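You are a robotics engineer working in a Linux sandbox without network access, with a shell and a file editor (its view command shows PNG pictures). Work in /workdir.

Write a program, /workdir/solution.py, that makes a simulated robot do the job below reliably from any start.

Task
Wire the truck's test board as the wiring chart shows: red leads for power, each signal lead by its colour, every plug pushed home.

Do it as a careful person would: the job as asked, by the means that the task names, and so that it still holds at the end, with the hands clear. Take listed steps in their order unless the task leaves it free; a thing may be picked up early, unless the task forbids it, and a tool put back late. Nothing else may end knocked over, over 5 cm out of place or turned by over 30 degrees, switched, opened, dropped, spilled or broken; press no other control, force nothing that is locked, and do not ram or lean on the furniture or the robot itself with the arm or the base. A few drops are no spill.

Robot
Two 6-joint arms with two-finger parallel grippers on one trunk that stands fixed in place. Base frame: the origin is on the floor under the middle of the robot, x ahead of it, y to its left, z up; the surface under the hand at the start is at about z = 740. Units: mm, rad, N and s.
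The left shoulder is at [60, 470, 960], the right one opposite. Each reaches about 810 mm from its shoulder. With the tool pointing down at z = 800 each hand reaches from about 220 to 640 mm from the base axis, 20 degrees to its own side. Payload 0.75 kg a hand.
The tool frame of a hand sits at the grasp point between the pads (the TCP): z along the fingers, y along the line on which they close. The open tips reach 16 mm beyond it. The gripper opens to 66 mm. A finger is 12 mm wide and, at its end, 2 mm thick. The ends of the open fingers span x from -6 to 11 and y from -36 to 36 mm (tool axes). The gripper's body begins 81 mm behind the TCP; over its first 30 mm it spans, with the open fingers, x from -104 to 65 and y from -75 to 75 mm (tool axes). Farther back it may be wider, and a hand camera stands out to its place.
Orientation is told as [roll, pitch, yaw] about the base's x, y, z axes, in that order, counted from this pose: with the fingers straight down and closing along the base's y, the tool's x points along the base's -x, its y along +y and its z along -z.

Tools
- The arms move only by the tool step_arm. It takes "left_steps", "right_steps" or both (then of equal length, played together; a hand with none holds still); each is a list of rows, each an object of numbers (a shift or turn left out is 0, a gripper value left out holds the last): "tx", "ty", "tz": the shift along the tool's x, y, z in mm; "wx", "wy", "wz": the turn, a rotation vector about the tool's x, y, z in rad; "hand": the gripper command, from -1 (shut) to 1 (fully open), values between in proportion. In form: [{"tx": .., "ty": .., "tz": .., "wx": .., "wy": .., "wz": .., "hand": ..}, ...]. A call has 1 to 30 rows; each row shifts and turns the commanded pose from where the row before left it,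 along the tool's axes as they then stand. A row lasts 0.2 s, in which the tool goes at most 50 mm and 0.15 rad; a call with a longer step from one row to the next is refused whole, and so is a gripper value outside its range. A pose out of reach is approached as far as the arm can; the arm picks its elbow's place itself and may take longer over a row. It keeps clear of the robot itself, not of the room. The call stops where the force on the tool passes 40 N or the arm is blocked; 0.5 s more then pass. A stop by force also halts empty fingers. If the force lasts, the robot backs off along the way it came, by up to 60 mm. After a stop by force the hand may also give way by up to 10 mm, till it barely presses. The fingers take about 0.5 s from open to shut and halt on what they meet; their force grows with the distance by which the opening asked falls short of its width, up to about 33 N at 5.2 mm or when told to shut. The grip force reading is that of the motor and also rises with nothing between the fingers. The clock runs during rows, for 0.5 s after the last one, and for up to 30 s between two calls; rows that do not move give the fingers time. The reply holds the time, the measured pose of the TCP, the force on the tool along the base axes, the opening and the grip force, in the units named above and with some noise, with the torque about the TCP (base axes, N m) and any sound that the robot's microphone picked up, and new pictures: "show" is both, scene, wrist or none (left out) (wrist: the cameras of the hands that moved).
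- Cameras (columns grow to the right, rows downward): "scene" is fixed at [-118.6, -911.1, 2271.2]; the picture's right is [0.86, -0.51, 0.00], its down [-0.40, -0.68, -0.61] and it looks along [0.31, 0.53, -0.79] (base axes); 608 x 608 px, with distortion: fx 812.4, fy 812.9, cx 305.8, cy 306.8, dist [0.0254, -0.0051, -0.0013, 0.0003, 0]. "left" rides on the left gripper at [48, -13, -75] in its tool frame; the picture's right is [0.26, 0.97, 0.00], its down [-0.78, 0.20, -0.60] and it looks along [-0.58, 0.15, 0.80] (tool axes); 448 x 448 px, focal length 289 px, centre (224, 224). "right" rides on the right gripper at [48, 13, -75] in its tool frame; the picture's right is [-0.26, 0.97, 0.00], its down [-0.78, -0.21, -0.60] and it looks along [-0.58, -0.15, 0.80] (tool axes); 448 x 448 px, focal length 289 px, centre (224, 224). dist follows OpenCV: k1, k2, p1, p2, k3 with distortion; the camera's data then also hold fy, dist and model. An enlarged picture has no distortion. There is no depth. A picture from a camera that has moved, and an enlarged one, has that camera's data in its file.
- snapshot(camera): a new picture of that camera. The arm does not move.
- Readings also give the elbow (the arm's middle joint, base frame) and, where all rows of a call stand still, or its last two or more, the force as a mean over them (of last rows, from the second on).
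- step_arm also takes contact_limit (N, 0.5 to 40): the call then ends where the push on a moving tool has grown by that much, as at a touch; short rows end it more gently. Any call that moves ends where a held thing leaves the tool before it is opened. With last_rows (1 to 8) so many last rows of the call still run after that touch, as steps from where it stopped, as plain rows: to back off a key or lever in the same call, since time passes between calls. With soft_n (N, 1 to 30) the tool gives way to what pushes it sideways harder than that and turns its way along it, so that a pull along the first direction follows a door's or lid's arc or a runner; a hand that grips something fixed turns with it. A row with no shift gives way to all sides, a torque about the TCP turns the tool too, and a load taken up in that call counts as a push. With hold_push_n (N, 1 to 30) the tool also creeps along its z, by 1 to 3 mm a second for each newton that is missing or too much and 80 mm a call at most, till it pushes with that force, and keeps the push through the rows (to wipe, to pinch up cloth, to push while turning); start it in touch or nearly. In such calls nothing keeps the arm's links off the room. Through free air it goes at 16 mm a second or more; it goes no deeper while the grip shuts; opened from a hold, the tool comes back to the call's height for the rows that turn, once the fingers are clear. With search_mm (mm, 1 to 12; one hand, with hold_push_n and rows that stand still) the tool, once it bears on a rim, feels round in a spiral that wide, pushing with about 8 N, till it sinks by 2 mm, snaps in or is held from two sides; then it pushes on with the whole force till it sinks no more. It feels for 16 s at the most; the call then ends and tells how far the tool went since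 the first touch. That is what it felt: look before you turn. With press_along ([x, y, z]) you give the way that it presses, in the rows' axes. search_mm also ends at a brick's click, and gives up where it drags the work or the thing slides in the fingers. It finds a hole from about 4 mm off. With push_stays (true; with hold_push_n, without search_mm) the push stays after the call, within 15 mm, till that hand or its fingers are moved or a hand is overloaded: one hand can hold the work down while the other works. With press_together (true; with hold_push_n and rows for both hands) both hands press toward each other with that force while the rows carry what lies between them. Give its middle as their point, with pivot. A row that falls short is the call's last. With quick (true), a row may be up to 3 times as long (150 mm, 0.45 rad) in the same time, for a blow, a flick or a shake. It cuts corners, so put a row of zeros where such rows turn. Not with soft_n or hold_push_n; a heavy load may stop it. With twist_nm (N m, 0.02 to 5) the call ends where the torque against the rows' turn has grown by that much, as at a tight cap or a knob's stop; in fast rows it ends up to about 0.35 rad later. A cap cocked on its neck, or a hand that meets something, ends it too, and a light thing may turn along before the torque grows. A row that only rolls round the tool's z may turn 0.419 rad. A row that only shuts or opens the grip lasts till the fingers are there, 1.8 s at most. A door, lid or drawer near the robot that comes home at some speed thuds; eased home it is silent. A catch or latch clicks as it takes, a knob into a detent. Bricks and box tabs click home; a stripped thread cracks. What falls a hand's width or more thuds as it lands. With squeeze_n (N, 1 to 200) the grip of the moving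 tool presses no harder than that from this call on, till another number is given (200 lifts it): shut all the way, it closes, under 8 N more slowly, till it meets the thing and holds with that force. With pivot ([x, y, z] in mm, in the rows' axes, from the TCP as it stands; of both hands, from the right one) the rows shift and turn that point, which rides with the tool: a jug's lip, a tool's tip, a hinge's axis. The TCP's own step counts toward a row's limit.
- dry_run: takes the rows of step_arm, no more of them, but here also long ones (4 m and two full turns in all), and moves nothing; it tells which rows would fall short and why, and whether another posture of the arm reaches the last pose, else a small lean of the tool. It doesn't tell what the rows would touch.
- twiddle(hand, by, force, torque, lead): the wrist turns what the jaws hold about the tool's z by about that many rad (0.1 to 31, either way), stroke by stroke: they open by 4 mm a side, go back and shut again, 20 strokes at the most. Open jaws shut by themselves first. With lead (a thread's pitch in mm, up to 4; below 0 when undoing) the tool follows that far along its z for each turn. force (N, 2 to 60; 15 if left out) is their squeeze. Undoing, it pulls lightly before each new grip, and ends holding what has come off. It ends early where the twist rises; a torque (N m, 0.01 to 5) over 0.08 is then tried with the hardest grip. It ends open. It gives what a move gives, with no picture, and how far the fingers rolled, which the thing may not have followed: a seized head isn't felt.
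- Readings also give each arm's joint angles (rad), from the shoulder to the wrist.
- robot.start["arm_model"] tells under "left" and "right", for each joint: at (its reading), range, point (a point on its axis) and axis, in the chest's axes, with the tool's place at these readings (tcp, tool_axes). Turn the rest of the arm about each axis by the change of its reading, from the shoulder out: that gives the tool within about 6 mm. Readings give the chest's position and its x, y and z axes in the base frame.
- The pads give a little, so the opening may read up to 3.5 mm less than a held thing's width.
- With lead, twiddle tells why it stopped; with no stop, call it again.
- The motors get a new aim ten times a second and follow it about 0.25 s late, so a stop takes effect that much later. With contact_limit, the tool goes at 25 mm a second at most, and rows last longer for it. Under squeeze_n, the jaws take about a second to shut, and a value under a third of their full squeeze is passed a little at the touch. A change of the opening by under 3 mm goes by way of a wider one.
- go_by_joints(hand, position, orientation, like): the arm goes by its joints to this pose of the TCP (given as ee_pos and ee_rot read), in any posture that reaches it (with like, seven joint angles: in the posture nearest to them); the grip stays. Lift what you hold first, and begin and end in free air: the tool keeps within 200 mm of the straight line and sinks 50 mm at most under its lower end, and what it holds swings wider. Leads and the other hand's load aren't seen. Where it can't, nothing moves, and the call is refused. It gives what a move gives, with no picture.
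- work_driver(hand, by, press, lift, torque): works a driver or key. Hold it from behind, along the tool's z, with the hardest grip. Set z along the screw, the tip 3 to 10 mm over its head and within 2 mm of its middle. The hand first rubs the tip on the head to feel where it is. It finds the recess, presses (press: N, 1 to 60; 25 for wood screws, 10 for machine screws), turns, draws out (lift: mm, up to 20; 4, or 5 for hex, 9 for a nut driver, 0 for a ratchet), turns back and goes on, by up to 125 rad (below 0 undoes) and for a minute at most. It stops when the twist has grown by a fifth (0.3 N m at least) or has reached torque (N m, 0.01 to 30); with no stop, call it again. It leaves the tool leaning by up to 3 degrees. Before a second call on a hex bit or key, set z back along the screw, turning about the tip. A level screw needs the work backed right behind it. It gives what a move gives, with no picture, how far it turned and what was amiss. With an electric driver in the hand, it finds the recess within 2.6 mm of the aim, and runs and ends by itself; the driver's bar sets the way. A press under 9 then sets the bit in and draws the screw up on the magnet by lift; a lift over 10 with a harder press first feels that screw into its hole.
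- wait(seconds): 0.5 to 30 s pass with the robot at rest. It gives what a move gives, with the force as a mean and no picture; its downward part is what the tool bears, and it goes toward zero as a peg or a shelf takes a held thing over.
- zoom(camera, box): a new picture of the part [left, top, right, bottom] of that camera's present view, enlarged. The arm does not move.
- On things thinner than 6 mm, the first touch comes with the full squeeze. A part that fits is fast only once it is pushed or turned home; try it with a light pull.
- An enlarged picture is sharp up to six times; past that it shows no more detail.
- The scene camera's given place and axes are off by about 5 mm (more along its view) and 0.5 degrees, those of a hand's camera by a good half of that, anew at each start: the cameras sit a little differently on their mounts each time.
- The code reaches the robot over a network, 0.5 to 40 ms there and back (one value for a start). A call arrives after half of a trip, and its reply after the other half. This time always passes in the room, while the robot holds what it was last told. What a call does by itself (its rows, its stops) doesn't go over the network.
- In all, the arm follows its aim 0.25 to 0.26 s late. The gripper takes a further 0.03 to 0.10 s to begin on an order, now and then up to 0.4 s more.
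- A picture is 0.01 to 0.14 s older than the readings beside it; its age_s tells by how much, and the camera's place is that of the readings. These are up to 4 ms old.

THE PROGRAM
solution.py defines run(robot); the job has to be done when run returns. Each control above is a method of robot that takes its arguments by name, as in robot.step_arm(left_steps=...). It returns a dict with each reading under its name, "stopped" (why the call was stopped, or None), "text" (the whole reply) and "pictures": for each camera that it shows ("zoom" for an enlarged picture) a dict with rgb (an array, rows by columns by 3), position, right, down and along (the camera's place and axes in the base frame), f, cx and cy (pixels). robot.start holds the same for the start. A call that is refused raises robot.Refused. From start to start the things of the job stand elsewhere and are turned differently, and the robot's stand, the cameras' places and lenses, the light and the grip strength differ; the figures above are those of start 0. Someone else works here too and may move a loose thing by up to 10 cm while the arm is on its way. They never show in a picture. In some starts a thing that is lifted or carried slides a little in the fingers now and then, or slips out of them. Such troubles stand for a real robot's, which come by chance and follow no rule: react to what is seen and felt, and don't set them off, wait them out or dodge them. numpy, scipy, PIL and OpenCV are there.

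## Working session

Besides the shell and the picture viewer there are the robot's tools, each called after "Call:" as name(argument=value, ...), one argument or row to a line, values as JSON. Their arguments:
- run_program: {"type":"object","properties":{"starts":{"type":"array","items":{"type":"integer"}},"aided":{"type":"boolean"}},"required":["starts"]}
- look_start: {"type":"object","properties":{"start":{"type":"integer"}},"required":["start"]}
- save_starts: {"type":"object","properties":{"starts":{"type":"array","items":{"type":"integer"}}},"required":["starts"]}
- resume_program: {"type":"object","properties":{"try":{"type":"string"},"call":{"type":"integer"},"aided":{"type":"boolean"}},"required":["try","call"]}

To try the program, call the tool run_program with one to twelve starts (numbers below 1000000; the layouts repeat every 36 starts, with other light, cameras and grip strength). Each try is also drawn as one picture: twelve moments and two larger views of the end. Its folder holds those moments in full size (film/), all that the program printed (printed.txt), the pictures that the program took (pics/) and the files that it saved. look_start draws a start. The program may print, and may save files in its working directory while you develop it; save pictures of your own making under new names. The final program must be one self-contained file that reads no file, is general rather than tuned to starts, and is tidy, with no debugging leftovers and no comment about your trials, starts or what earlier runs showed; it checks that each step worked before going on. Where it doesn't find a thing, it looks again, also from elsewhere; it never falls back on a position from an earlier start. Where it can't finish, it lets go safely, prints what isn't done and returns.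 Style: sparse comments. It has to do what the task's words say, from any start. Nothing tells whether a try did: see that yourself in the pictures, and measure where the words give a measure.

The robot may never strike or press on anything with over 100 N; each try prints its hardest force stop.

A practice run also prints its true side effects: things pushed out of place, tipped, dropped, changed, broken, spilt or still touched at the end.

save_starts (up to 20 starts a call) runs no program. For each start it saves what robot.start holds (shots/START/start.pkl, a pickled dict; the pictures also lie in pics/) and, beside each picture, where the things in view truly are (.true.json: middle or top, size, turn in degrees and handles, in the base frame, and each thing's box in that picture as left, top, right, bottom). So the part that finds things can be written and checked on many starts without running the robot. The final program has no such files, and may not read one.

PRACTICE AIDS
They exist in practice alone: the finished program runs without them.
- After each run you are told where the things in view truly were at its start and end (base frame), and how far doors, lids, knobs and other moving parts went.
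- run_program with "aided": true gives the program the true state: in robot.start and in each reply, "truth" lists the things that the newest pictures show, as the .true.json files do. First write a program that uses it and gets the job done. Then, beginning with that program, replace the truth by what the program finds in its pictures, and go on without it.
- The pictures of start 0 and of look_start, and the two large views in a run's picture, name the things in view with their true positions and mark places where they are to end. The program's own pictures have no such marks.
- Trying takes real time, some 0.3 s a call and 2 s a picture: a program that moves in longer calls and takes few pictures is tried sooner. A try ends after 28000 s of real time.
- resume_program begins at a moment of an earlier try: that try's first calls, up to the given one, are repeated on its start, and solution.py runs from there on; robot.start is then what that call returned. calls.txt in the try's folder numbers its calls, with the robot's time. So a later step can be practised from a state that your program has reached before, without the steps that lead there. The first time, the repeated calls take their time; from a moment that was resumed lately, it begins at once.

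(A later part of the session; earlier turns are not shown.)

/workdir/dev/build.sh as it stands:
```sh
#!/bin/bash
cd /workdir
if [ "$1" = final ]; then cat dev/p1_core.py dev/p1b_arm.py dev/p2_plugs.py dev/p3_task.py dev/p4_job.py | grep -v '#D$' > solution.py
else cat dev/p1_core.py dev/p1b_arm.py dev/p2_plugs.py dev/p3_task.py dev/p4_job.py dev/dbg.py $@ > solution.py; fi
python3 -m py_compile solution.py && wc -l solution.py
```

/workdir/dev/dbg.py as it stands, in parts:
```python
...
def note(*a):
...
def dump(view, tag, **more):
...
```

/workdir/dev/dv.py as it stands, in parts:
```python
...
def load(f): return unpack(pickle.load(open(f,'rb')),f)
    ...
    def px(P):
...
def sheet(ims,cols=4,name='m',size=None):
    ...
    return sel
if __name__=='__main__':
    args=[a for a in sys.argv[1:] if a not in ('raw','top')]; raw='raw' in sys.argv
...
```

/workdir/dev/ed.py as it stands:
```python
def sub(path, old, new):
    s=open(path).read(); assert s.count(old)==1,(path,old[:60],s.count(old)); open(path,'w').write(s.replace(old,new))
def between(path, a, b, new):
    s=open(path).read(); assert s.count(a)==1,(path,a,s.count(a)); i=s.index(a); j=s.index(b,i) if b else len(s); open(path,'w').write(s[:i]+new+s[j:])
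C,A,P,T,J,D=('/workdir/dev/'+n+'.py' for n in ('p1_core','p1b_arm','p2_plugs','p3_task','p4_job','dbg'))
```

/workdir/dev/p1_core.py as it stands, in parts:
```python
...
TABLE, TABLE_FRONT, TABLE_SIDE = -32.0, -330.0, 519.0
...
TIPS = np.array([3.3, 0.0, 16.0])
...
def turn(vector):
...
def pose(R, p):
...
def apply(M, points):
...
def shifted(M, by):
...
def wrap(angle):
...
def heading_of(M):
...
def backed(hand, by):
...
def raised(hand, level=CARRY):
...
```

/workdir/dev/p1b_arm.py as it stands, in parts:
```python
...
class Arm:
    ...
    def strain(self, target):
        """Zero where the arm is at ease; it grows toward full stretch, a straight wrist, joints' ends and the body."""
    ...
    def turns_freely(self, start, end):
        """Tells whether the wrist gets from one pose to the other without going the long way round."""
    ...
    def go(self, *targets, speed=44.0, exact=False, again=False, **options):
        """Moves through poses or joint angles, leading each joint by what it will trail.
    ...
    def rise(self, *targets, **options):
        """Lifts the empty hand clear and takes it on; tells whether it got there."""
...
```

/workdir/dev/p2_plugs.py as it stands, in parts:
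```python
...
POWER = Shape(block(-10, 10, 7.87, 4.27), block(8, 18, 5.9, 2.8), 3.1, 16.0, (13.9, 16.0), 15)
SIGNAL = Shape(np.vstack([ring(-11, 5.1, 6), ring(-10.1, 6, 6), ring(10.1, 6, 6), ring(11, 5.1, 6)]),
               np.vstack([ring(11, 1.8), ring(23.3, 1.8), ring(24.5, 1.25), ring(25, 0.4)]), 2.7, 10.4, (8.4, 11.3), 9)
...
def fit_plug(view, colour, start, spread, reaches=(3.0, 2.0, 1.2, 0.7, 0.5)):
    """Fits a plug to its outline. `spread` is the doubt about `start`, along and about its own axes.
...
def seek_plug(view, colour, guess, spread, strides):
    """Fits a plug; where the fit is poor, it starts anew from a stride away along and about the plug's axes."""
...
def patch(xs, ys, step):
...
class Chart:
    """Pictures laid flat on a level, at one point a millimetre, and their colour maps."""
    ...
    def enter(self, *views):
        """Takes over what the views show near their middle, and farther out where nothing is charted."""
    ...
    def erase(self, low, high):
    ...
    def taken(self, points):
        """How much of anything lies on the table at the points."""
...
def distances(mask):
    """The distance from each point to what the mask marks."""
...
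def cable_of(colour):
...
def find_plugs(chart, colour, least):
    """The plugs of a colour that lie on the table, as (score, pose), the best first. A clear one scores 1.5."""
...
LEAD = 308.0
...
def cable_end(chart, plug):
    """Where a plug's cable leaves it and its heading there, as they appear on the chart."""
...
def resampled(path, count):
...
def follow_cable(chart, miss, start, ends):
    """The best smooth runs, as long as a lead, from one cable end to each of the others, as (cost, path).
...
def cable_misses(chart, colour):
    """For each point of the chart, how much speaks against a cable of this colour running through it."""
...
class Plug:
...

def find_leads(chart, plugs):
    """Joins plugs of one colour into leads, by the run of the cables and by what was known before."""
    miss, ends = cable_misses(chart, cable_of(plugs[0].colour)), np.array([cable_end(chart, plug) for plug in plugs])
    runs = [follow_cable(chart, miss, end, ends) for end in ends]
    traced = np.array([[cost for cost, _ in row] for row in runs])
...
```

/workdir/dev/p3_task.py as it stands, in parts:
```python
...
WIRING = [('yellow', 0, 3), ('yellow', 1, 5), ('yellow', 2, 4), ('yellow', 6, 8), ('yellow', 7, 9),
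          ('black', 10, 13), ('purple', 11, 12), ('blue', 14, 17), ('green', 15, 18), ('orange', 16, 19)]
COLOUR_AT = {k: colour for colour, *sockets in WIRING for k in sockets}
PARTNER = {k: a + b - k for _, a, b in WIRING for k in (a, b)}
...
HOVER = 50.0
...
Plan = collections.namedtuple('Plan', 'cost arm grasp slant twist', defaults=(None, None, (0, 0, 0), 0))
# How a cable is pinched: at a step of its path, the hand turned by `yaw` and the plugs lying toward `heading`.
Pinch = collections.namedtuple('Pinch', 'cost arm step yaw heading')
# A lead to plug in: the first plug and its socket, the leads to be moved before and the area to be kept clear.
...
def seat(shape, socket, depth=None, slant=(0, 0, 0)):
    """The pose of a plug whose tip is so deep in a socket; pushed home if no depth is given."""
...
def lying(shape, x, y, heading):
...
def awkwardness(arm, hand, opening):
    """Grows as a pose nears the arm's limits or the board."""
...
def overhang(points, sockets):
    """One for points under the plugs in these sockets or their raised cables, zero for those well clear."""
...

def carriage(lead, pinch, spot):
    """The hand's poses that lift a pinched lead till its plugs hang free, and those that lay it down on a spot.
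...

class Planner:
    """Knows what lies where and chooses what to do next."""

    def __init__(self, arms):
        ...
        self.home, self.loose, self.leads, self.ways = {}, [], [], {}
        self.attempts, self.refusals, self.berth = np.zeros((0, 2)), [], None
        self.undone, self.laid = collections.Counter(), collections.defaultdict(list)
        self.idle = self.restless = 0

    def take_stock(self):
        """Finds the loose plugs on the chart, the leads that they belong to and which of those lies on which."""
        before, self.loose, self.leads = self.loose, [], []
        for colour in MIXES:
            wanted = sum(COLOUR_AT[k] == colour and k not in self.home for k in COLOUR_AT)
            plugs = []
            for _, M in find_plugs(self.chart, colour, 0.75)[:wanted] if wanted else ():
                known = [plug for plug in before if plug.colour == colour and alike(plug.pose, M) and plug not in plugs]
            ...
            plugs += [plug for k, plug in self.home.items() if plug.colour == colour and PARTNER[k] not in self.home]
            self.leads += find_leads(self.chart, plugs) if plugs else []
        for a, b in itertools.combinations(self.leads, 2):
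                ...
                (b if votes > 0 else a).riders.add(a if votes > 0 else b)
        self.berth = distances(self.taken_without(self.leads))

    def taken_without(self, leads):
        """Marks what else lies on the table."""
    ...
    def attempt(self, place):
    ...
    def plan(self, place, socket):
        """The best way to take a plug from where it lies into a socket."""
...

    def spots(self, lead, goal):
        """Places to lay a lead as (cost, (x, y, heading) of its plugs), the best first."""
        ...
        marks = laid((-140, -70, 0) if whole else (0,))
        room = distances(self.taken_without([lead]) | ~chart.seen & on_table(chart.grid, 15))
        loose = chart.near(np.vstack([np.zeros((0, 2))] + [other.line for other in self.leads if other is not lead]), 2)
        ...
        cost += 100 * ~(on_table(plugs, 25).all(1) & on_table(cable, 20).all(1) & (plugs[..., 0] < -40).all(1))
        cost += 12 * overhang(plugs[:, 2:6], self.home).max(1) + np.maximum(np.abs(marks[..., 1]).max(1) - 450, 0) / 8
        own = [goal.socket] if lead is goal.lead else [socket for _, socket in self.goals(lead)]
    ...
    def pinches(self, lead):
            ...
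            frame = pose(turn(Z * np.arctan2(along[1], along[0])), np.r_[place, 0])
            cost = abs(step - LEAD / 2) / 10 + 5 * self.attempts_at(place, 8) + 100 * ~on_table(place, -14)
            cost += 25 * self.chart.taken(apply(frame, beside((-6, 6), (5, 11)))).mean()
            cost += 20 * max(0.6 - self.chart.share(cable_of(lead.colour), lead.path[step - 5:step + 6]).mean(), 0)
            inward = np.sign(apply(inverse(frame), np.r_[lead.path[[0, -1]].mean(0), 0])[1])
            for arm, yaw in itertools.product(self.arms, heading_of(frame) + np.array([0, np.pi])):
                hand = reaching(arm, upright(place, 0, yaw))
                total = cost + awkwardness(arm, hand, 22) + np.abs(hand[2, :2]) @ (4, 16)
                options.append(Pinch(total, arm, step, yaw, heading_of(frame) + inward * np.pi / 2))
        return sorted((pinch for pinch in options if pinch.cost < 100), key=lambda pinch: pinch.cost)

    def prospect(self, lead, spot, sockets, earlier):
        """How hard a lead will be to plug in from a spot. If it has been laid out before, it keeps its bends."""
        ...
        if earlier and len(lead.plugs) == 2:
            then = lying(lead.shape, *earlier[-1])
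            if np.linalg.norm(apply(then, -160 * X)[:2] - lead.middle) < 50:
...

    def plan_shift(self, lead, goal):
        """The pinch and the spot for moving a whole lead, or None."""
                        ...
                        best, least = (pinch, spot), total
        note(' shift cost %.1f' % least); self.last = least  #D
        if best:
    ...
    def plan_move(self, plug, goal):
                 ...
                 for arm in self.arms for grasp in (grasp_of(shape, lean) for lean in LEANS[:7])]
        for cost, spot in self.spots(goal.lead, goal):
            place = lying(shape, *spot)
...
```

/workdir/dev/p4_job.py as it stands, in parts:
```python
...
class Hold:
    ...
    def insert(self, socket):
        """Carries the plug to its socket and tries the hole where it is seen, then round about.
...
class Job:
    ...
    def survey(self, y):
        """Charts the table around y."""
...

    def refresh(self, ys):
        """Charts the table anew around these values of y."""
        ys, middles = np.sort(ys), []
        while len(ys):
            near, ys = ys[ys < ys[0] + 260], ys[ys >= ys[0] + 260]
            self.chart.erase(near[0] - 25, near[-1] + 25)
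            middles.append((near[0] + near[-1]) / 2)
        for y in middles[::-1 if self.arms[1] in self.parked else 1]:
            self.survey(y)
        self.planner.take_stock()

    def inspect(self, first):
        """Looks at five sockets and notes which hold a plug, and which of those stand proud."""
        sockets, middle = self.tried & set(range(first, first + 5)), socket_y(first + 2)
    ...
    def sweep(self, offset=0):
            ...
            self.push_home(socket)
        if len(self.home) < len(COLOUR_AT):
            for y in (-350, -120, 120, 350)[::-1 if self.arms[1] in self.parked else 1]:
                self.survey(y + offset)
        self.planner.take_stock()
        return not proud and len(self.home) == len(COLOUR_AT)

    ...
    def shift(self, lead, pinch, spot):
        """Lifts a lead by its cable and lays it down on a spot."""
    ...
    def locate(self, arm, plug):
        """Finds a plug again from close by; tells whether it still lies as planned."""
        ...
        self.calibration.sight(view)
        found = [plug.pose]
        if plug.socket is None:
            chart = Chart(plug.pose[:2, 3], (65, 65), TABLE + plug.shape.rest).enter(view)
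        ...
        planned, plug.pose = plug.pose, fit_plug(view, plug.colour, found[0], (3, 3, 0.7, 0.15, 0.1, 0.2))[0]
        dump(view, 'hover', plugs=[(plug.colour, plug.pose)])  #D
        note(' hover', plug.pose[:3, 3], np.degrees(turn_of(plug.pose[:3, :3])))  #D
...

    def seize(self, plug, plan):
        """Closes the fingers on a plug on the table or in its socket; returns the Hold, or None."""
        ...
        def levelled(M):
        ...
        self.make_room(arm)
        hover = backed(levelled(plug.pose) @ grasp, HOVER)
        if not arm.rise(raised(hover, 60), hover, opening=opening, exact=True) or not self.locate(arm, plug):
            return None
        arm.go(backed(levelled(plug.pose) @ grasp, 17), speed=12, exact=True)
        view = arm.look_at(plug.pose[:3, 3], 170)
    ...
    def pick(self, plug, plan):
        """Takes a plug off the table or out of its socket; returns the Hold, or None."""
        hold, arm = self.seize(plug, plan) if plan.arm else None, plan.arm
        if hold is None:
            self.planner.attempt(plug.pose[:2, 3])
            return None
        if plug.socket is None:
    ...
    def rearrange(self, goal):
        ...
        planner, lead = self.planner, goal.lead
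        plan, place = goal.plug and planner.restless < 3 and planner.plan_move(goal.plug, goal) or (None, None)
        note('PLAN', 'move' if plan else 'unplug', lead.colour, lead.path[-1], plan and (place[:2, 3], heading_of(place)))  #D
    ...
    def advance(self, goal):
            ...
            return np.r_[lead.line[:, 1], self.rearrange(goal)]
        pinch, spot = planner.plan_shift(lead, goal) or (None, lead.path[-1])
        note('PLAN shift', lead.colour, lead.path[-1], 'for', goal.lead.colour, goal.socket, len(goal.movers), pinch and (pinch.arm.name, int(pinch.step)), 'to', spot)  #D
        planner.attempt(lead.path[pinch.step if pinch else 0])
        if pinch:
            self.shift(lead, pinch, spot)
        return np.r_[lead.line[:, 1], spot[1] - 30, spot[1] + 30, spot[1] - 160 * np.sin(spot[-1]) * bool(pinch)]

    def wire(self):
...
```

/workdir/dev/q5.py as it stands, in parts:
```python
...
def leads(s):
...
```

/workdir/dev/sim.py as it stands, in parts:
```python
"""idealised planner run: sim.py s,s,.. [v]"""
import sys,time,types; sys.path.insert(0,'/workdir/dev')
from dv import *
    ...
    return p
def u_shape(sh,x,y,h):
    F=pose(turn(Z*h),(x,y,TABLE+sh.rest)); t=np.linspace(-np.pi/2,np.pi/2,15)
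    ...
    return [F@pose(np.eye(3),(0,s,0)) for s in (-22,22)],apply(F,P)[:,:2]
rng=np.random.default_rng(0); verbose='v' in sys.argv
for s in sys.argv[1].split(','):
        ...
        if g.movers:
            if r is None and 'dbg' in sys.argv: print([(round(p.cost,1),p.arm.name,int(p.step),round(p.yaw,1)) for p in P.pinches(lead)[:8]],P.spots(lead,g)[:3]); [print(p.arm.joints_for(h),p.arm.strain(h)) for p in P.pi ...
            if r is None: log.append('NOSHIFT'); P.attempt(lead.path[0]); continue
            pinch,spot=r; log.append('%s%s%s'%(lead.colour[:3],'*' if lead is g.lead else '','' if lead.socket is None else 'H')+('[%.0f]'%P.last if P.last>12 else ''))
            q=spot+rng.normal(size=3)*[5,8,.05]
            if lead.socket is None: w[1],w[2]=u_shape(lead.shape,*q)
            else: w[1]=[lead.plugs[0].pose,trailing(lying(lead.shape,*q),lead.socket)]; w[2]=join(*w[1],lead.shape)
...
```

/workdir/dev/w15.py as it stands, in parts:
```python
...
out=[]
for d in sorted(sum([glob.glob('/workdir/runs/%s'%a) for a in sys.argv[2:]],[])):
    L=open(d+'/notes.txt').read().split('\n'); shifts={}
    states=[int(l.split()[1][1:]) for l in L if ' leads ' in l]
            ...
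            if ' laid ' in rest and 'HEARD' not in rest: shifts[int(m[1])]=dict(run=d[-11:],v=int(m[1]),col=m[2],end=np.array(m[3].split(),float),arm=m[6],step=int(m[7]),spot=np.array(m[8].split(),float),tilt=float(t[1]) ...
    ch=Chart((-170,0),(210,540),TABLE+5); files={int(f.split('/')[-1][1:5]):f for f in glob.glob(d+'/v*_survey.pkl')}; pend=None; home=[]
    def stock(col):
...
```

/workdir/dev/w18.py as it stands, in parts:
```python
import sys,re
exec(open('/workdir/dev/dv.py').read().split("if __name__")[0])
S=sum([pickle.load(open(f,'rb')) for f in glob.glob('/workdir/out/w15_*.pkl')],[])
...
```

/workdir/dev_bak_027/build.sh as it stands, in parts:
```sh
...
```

View /workdir/out/m.png

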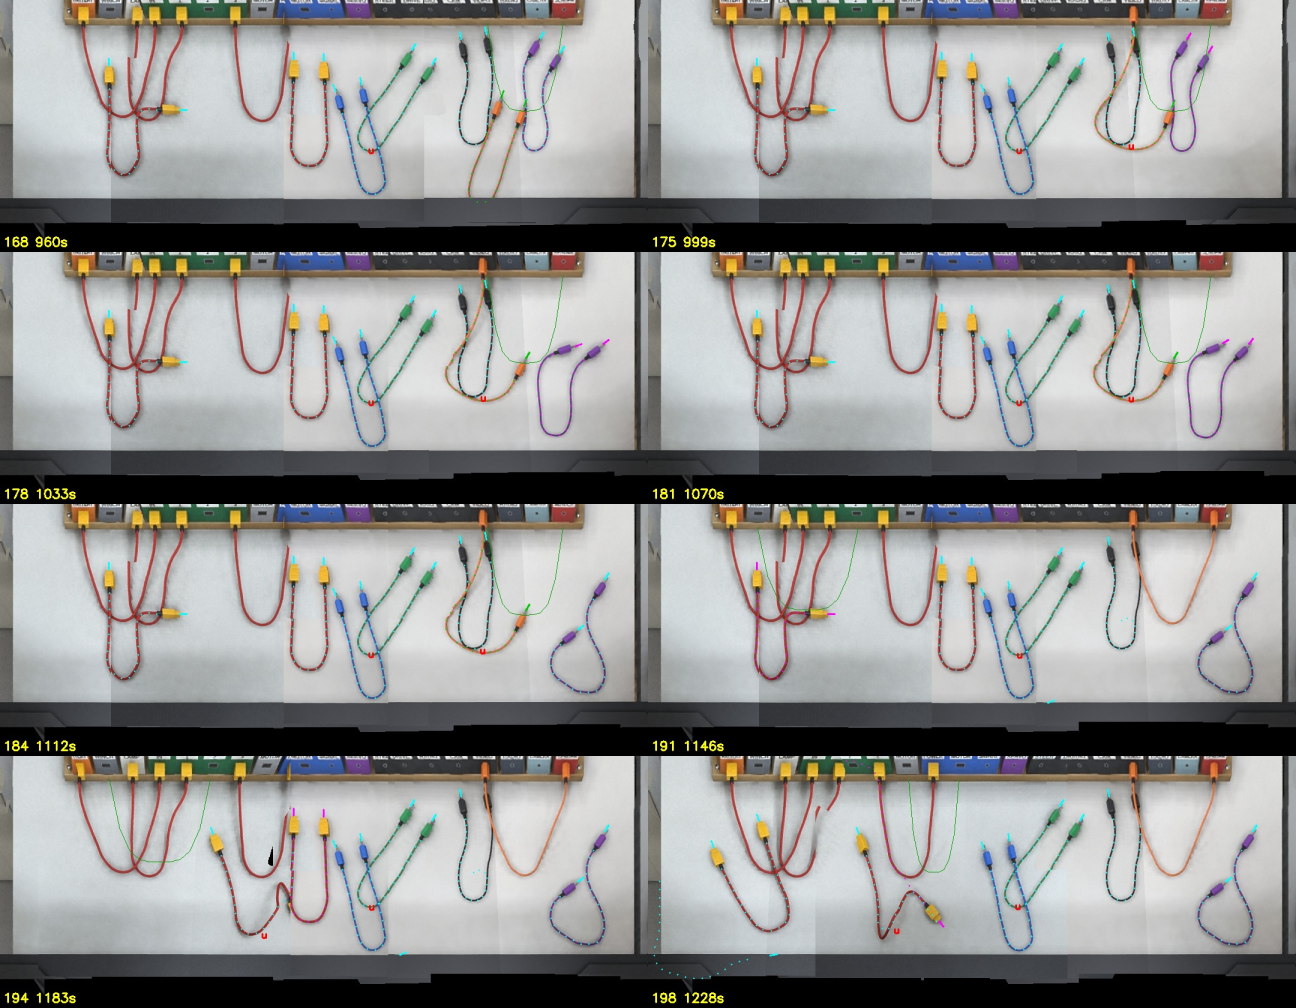

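```bash
cd /workdir; cat > /tmp/e1.py <<'EOF'
import sys; sys.path.insert(0,'/workdir/dev')
from ed import *
# ---- landing model
sub(T,"""# How a cable is pinched: at a step of its path, the hand turned by `yaw` and the plugs lying toward `heading`.
Pinch = collections.namedtuple('Pinch', 'cost arm step yaw heading')""",
"""# How a cable is pinched: at a step of its path, the hand turned by `yaw` and the plugs lying toward `heading`;
# `skew` is by how much the left leg is shorter than half the lead.
Pinch = collections.namedtuple('Pinch', 'cost arm step yaw heading skew')""")
sub(T,"""class Planner:
""",'''def landing(shape, skew):
    """The poses in which the plugs of a pinched lead come to lie about its spot."""
    half, splay = (35, 1.4 * abs(skew)) if shape is POWER else (20, 0.2 * abs(skew))
    side, behind = -1 if skew < 0 else 1, 2.1 * min(abs(skew), 65)
    return [pose(turn(Z * side * min(splay / 80, 1.2)), (-6 - behind, side * min(half + splay, 95), 0)),
            pose(np.eye(3), (-6, side * min(splay - half, 0), 0))]


class Planner:
''')
between(T,"    def spots(self, lead, goal):","        room = distances(",'''    def spots(self, lead, goal, ends):
        """Places to lay a lead as (cost, (x, y, heading)), the best first. `ends` are its plugs' poses about one."""
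        chart, whole = self.chart, lead.socket is None
        spots = np.array(list(itertools.product(np.arange(-290, -50, 10), np.arange(-480, 481, 10),
                                                np.arange(-4, 5) * 0.3)))
        cos, sin, bend = np.cos(spots[:, 2:]), np.sin(spots[:, 2:]), -161 if whole else -70

        def laid(points):
            x, y = np.array(points)[:, :2].T
            return np.stack([spots[:, :1] + cos * x - sin * y, spots[:, 1:2] + sin * x + cos * y], -1)

        def legs(shares):
            tails = [apply(M, -22 * X) for M in ends]
            return laid([(bend + (x - bend) * share, y * share ** 0.35) for share in shares for x, y, _ in tails])

        plugs, bodies = (laid([apply(M, x * X) for x in xs for M in ends]) for xs in ((-15, 0, 15, 30), (0, 15)))
        cable, marks = legs(np.linspace(0, 1, 21)), legs((0.15, 0.65, 1.15) if whole else (1.45,))
''')
sub(T,"overhang(plugs[:, 2:6], self.home).max(1)","overhang(bodies, self.home).max(1)")
sub(T,"cost = abs(step - LEAD / 2) / 10 + 5","cost = abs(step - LEAD / 2) / 8 + 5")
sub(T,"""                options.append(Pinch(total, arm, step, yaw, heading_of(frame) + inward * np.pi / 2))
""","""                options.append(Pinch(total, arm, step, yaw, heading, inward * (LEAD / 2 - step)))
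""")
sub(T,"""            for arm, yaw in itertools.product(self.arms, heading_of(frame)""","""            heading = heading_of(frame) + inward * np.pi / 2
            for arm, yaw in itertools.product(self.arms, heading_of(frame)""")
between(T,"    def prospect(self","            then = lying(lead.shape, *earlier[-1])",'''    def prospect(self, lead, spot, ends, sockets, earlier):
        """How hard a lead will be to plug in from a spot. A thin one that has been laid out before keeps its bends."""
        there = lying(lead.shape, *spot)
        plugs, bend = [there @ M for M in ends], apply(there, -160 * X)
        if earlier and len(lead.plugs) == 2 and lead.shape is SIGNAL:
''')
between(T,"    def plan_shift(self","        note(' shift cost",'''    def effort(self, lead, pinch, spot):
        """How awkward it is to carry a pinched lead to a spot."""
        arm, (up, down) = pinch.arm, carriage(lead, pinch, spot)
        cost = abs(wrap(spot[2] - pinch.heading)) + (arm.strain(up[-1]) + arm.strain(down[0])) / 2
        cost += max(TABLE_FRONT + 40 - apply(down[-1], TIPS)[0], 0) / 4 + awkwardness(arm, down[-1], 16)
        return cost if arm.turns_freely(up[-1], down[0]) else np.inf

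    def plan_shift(self, lead, goal):
        """The pinch and the spot for moving a whole lead, or None."""
        pinches, best, least = self.pinches(lead), None, 80.0
        pinches = [pinch for pinch in pinches if sum(p.arm is pinch.arm and p.cost < pinch.cost for p in pinches) < 10]
        sockets = frozenset((goal.socket, PARTNER[goal.socket]))
        earlier, wide = (self.laid[sockets], 40) if lead is goal.lead else (self.laid[lead.colour, len(self.home)], 70)
        for skew in dict.fromkeys(pinch.skew for pinch in pinches):
            ends, like = landing(lead.shape, skew), [pinch for pinch in pinches if pinch.skew == skew]
            for cost, spot in self.spots(lead, goal, ends) if like[0].cost < least else ():
                cost += 4 * sum(np.linalg.norm((spot - other) * (1, 1, 150)) < wide for other in earlier)
                if lead is goal.lead and cost + like[0].cost < least:
                    cost += self.prospect(lead, spot, ends, sockets, earlier)
                for pinch in like:
                    total = cost + pinch.cost
                    total += self.effort(lead, pinch, spot) if total < least else 0
                    if total < least:
                        best, least = (pinch, spot), total
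''')
sub(T,"self.spots(goal.lead, goal):","self.spots(goal.lead, goal, [np.eye(4)]):")
sub(J,"""        if pinch:
            self.shift(lead, pinch, spot)
        return np.r_[lead.line[:, 1], spot[1] - 30, spot[1] + 30, spot[1] - 160 * np.sin(spot[-1]) * bool(pinch)]
""","""        if not pinch:
            return lead.line[:, 1]
        self.shift(lead, pinch, spot)
        laid = [M[:3, 3] + y * Y for M in landing(lead.shape, pinch.skew) for y in (-20, 20)] + [-160 * X]
        return np.r_[lead.line[:, 1], apply(lying(lead.shape, *spot), laid)[:, 1]]
""")
sub(J,"or (None, lead.path[-1])","or (None, None)")
# ---- look again where a plug goes missing
between(J,"    def refresh(self, ys):","    def inspect(",'''    def refresh(self, ys):
        """Charts the table anew around these values of y, and from either side too if a plug goes missing."""
        rest, middles, missing = np.sort(ys), [], self.planner.missing
        while len(rest):
            near, rest = rest[rest < rest[0] + 260], rest[rest >= rest[0] + 260]
            self.chart.erase(near[0] - 25, near[-1] + 25)
            middles.append((near[0] + near[-1]) / 2)
        self.survey_all(middles)
        if self.planner.missing > missing:
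            note('MISSING', self.planner.missing)  #D
            self.survey_all([min(ys) - 40, max(ys) + 40])

''')
sub(J,'''    def refresh(self''','''    def survey_all(self, ys):
        for y in ys[::-1 if self.arms[1] in self.parked else 1]:
            self.survey(y)
        self.planner.take_stock()

    def refresh(self''')
sub(J,"""        if len(self.home) < len(COLOUR_AT):
            for y in (-350, -120, 120, 350)[::-1 if self.arms[1] in self.parked else 1]:
                self.survey(y + offset)
        self.planner.take_stock()
        return""","""        self.survey_all([y + offset for y in (-350, -120, 120, 350) if len(self.home) < len(COLOUR_AT)])
        return""")
sub(T,"self.idle = self.restless = 0","self.idle = self.restless = self.missing = 0")
sub(T,"""        self.berth = distances(self.taken_without(self.leads))
""","""        self.berth = distances(self.taken_without(self.leads))
        self.missing = len(COLOUR_AT) - len(self.home) - len(self.loose)
""")
# ---- on edge
sub(T,"""def carriage(lead""",'''def upended(view, seeming):
    """The pose of a power plug that stands on its edge where it seems to lie, and how well the picture bears it out."""
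    eye = view.cam[:3, 3]
    place = eye + (seeming[:3, 3] - eye) * (TABLE + POWER.width / 2 - eye[2]) / (seeming[2, 3] - eye[2])
    guess = pose(turn(Z * heading_of(seeming)) @ turn(X * np.pi / 2), place)
    return seek_plug(view, 'yellow', guess, (3, 1, 3, 0.2, 0.15, 0.1), (5, 0, 4, 0, 0, 0))


def carriage(lead''')
between(J,"        found = [plug.pose]\n","        dump(view, 'hover'",'''        planned, found = plug.pose, [plug.pose]
        if plug.socket is None:
            chart = Chart(planned[:2, 3], (65, 65), TABLE + plug.shape.rest).enter(view)
            found = [M for _, M in find_plugs(chart, plug.colour, 0.55)
                     if np.linalg.norm((M - planned)[:2, 3]) < plug.shape.width + 7]
        if not found:
            dump(view, 'gone', plugs=[(plug.colour, plug.pose)])  #D
            note(' GONE')  #D
            return False
        plug.pose, share = fit_plug(view, plug.colour, found[0], (3, 3, 0.7, 0.15, 0.1, 0.2))
        if plug.shape is POWER and plug.socket is None and share < 0.7:
            M, better = upended(view, found[0])
            note(' flat %.2f edge %.2f' % (share, better))  #D
            plug.pose = M if better > max(share + 0.15, 0.45) else plug.pose
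''')
sub(J,'''    def seize(self''','''    def topple(self, plug, plan, attempt):
        """Tips a power plug off its edge with a rising sweep of one finger, at first toward the side with more room."""
        arm, place = plan.arm, lying(POWER, *plug.pose[:2, 3], heading_of(plug.pose))
        start = shifted(place @ plan.grasp, 6 * Z)

        def swept(side):
            return shifted(start, 25 * side * place[:3, 1] + 10 * Z)

        def hindrance(side):
            ground = apply(place, patch((-12, 16), (14, 28), 2) * [1, side, 1])
            return 20 * self.chart.taken(ground).mean() + awkwardness(arm, swept(side), POWER.width + 10)

        sides = [side for side in sorted((1, -1), key=hindrance) if hindrance(side) < np.inf]
        note(' TOPPLE', sides, attempt)  #D
        if sides and arm.go(backed(start, 15), start, speed=8, exact=True):
            side = sides[attempt % len(sides)]
            arm.go(swept(side), speed=4)
            plug.pose = shifted(place, 12 * side * place[:3, 1])

    def seize(self''')
sub(J,"""        hover = backed(levelled(plug.pose) @ grasp, HOVER)
        if not arm.rise(raised(hover, 60), hover, opening=opening, exact=True) or not self.locate(arm, plug):
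            return None
""","""        for attempt in range(3):
            hover = backed(levelled(plug.pose) @ grasp, HOVER)
            if not arm.rise(raised(hover, 60), hover, opening=opening, exact=True) or not self.locate(arm, plug):
                return None
            if abs(plug.pose[2, 1]) < 0.8 or shape is SIGNAL:
                break
            self.topple(plug, plan, attempt)
        else:
            return None
""")
sub(J,"""        hold, arm = self.seize(plug, plan) if plan.arm else None, plan.arm
        if hold is None:
            self.planner.attempt(plug.pose[:2, 3])
""","""        arm, charted = plan.arm, plug.pose[:2, 3]
        hold = self.seize(plug, plan) if arm else None
        if hold is None:
            self.planner.attempt(charted)
""")
EOF
python3 /tmp/e1.py && python3 - <<'EOF'
import sys; sys.path.insert(0,'/workdir/dev')
from ed import *
S='/workdir/dev/sim.py'
between(S,'def u_shape','rng=np.random','''def u_shape(sh,skew,x,y,h):
    F=pose(turn(Z*h),(x,y,TABLE+sh.rest)); E=sorted(landing(sh,skew),key=lambda M:M[1,3]); t=np.linspace(0,1,40); legs=[]
    for M in E:
        a=apply(M,sh.tail*X); legs.append(np.c_[-161+(a[0]+161)*t**2,a[1]*np.sin(t*np.pi/2)**(1 if sh is POWER else .8),0*t])
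    return [F@M for M in E],apply(F,np.vstack([legs[0][::-1],legs[1][1:]]))[:,:2]
''')
sub(S,'u_shape(lead.shape,*q)','u_shape(lead.shape,pinch.skew,*q)')
between(S,"            if r is None and 'dbg'","            if r is None: log","")
EOF
time python3 dev/sim.py 2,8 near
```

```text
2 x483 home 20 shifts 6 [ 2. 31. 36.] (20/10 r3) 5 1 3 0 2 4 yel[14] 8 6 pur 16 19 yel* 7 9 gre* 18 15 blu 10 13 14 17 pur* 11 12
8 x483 home 20 shifts 7 [ 3. 33. 45.] (20/10 r1) 6 8 7 9 3 0 pur[14] 16 19 yel 2 4 yel* 5 1 gre*[13] 15 18 blu bla 10 13 17 14 pur* 12 11
real	2m50.845s
user	2m43.448s
sys	0m10.001s
```

```bash
cd /workdir; grep -n "def landing\|def upended\|def topple\|def survey_all\|def effort" dev/p*.py; cat > /tmp/e2.py <<'EOF'
import sys; sys.path.insert(0,'/workdir/dev')
from ed import *
sub(P,'''def find_leads(chart, plugs):
    """Joins plugs of one colour into leads, by the run of the cables and by what was known before."""
    miss, ends = cable_misses(chart, cable_of(plugs[0].colour)), np.array([cable_end(chart, plug) for plug in plugs])
''','''def run_between(chart, plugs):
    """The run of the cable between two plugs that are known to belong together."""
    start, end = (cable_end(chart, plug) for plug in plugs)
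    return resampled(follow_cable(chart, cable_misses(chart, cable_of(plugs[0].colour)), start, [end])[0][1], 150)


def find_leads(chart, plugs, wired):
    """Joins plugs of one colour into leads, by the run of the cables and by what was known before.

    `wired` are the points that belong to finished leads.
    """
    miss = np.maximum(cable_misses(chart, cable_of(plugs[0].colour)), np.float32(1.3) * chart.near(wired, 3))
    ends = np.array([cable_end(chart, plug) for plug in plugs])
''')
sub(T,"""        before, self.loose, self.leads = self.loose, [], []
""","""        before, self.loose, self.leads = self.loose, [], []
        reds = [(a, b) for colour, a, b in WIRING if colour == 'yellow']
        done = [(self.home[a], self.home[b]) for a, b in reds if a in self.home and b in self.home]
        self.wired = np.vstack([np.zeros((0, 2))] + [run_between(self.chart, pair) for pair in done if done != reds])
""".replace("if done != reds","if len(done) < 5"))
sub(T,"find_leads(self.chart, plugs) if plugs","find_leads(self.chart, plugs, self.wired) if plugs")
sub(T,"self.attempts, self.refusals, self.berth = np.zeros((0, 2)), [], None","self.attempts, self.refusals, self.berth, self.wired = np.zeros((0, 2)), [], None, None")
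sub(T,"""            inward = np.sign(""","""            cost += 30 * (np.linalg.norm(self.wired - place, axis=1).min(initial=np.inf) < 10)
            inward = np.sign(""")
EOF
python3 /tmp/e2.py; cat > dev/w19.py <<'EOF'
import sys,re
exec(open('/workdir/dev/dv.py').read().split("if __name__")[0])
cv2.setNumThreads(1); ims=[]; R=[]
for d in sorted(sum([glob.glob('/workdir/runs/%s'%a) for a in sys.argv[1:]],[])):
    L=open(d+'/notes.txt').read().split('\n'); states=[int(l.split()[1][1:]) for l in L if ' leads ' in l and 'yel' in l]
    ch=Chart((-170,0),(210,540),TABLE+5); files={int(f.split('/')[-1][1:5]):f for f in glob.glob(d+'/v*_survey.pkl')}; home=[]; last=None
    for n in sorted(list(files)+states):
        if n in files: v=load(files[n]); home=v.home; ch.enter(*v.all); continue
        H={}
        for k in home:
            if k<10: H[k]=Plug('yellow',seat(POWER,k)); H[k].socket=k
        done=[(H[a],H[b]) for c,a,b in WIRING[:5] if a in H and b in H]
        if not 0<len(done)<5: continue
        pl=[Plug('yellow',M) for _,M in find_plugs(ch,'yellow',0.75)[:10-len(H)]]+[p for k,p in H.items() if PARTNER[k] not in H]
        key=np.round(np.array([p.pose[:2,3] for p in pl])/4).tobytes()
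        if key==last or not pl: continue
        last=key; wired=np.vstack([run_between(ch,p) for p in done])
        A=find_leads(ch,pl,np.zeros((0,2)))
        for p in pl: p.mate=None
        B=find_leads(ch,pl,wired)
        def same(a,b): return set(a.plugs)==set(b.plugs) and np.linalg.norm(a.path[:,None]-b.path,axis=2).min(1).max()<8
        diff=[a for a in A if not any(same(a,b) for b in B)]; R.append(len(diff))
        if diff:
            print(d[-11:],n,[(len(a.plugs),round(a.cost)) for a in A],[(len(a.plugs),round(a.cost)) for a in B],flush=True)
            im=np.clip(np.nan_to_num(ch.even)*215,0,255).astype(np.uint8)[::-1,::-1].copy(); px=lambda P: np.round((ch.grid[-1,-1,:2]-np.asarray(P)[...,:2])[...,::-1]).astype(np.int32)
            for p in px(wired[::4]).tolist(): cv2.circle(im,p,1,(0,0,0),-1)
            for S,c,o in ((A,(0,0,255),0),(B,(0,255,0),5)):
                for l in S:
                    for p in px(l.path[o::10]).tolist(): cv2.circle(im,p,1,c,-1)
            c=int(np.clip(px(diff[0].path.mean(0))[1],200,880)); im=im[20:380,c-200:c+200].copy(); cv2.putText(im,'%s %d'%(d[-7:],n),(3,350),0,.5,(255,255,0),1); ims.append(im)
print(len(R),sum(r>0 for r in R)); sheet(ims[:16],4)
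EOF
time python3 dev/w19.py 028_start32 028_start54 028_start30 028_start33
```

```text
dev/p3_task.py:150:def upended(view, seeming):
dev/p3_task.py:178:def landing(shape, skew):
dev/p3_task.py:404:    def effort(self, lead, pinch, spot):
dev/p4_job.py:188:    def survey_all(self, ys):
dev/p4_job.py:305:    def topple(self, plug, plan, attempt):
028_start32 198 [(2, 13), (1, 60), (1, 68)] [(2, 15), (1, 64), (1, 68)]
028_start32 322 [(2, 23), (1, 14), (1, 46)] [(2, 23), (1, 15), (1, 66)]
028_start32 325 [(2, 24), (1, 11), (1, 41)] [(2, 26), (1, 11), (1, 78)]
028_start54 157 [(2, 13), (1, 17)] [(2, 13), (1, 19)]
028_start54 160 [(2, 12), (2, 13)] [(2, 32), (2, 13)]
101 5
real	3m32.806s
user	3m31.431s
sys	0m1.091s
```

View /workdir/out/m.png

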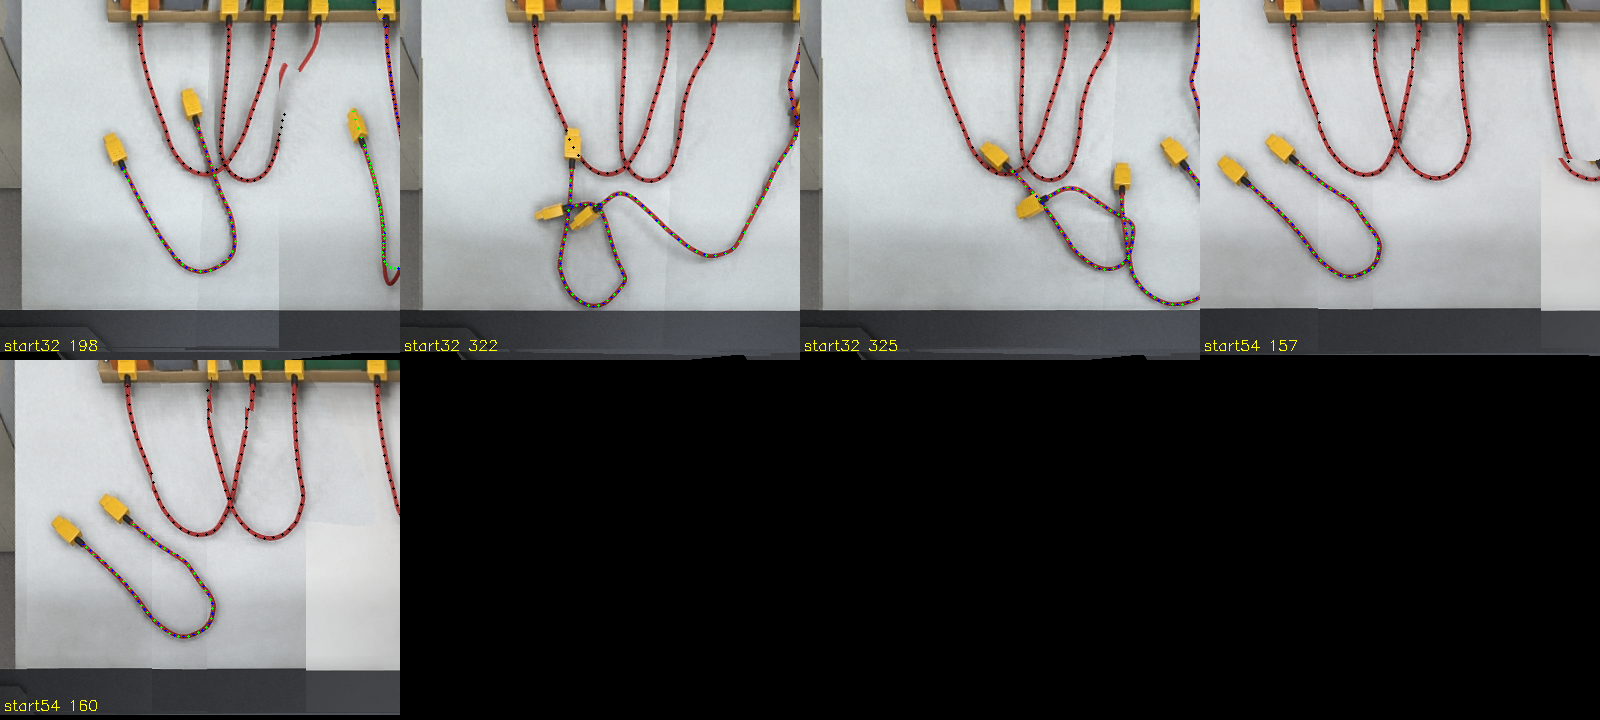

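```bash
cd /workdir; dev/build.sh final && python3 dev/lint.py; awk 'length>120' solution.py; dev/build.sh; python3 -c "import ast;ast.parse(open('solution.py').read())"
```

```text
2006 solution.py
unused def run
unused arg effort self
unused const _
undefined []
2124 solution.py
```

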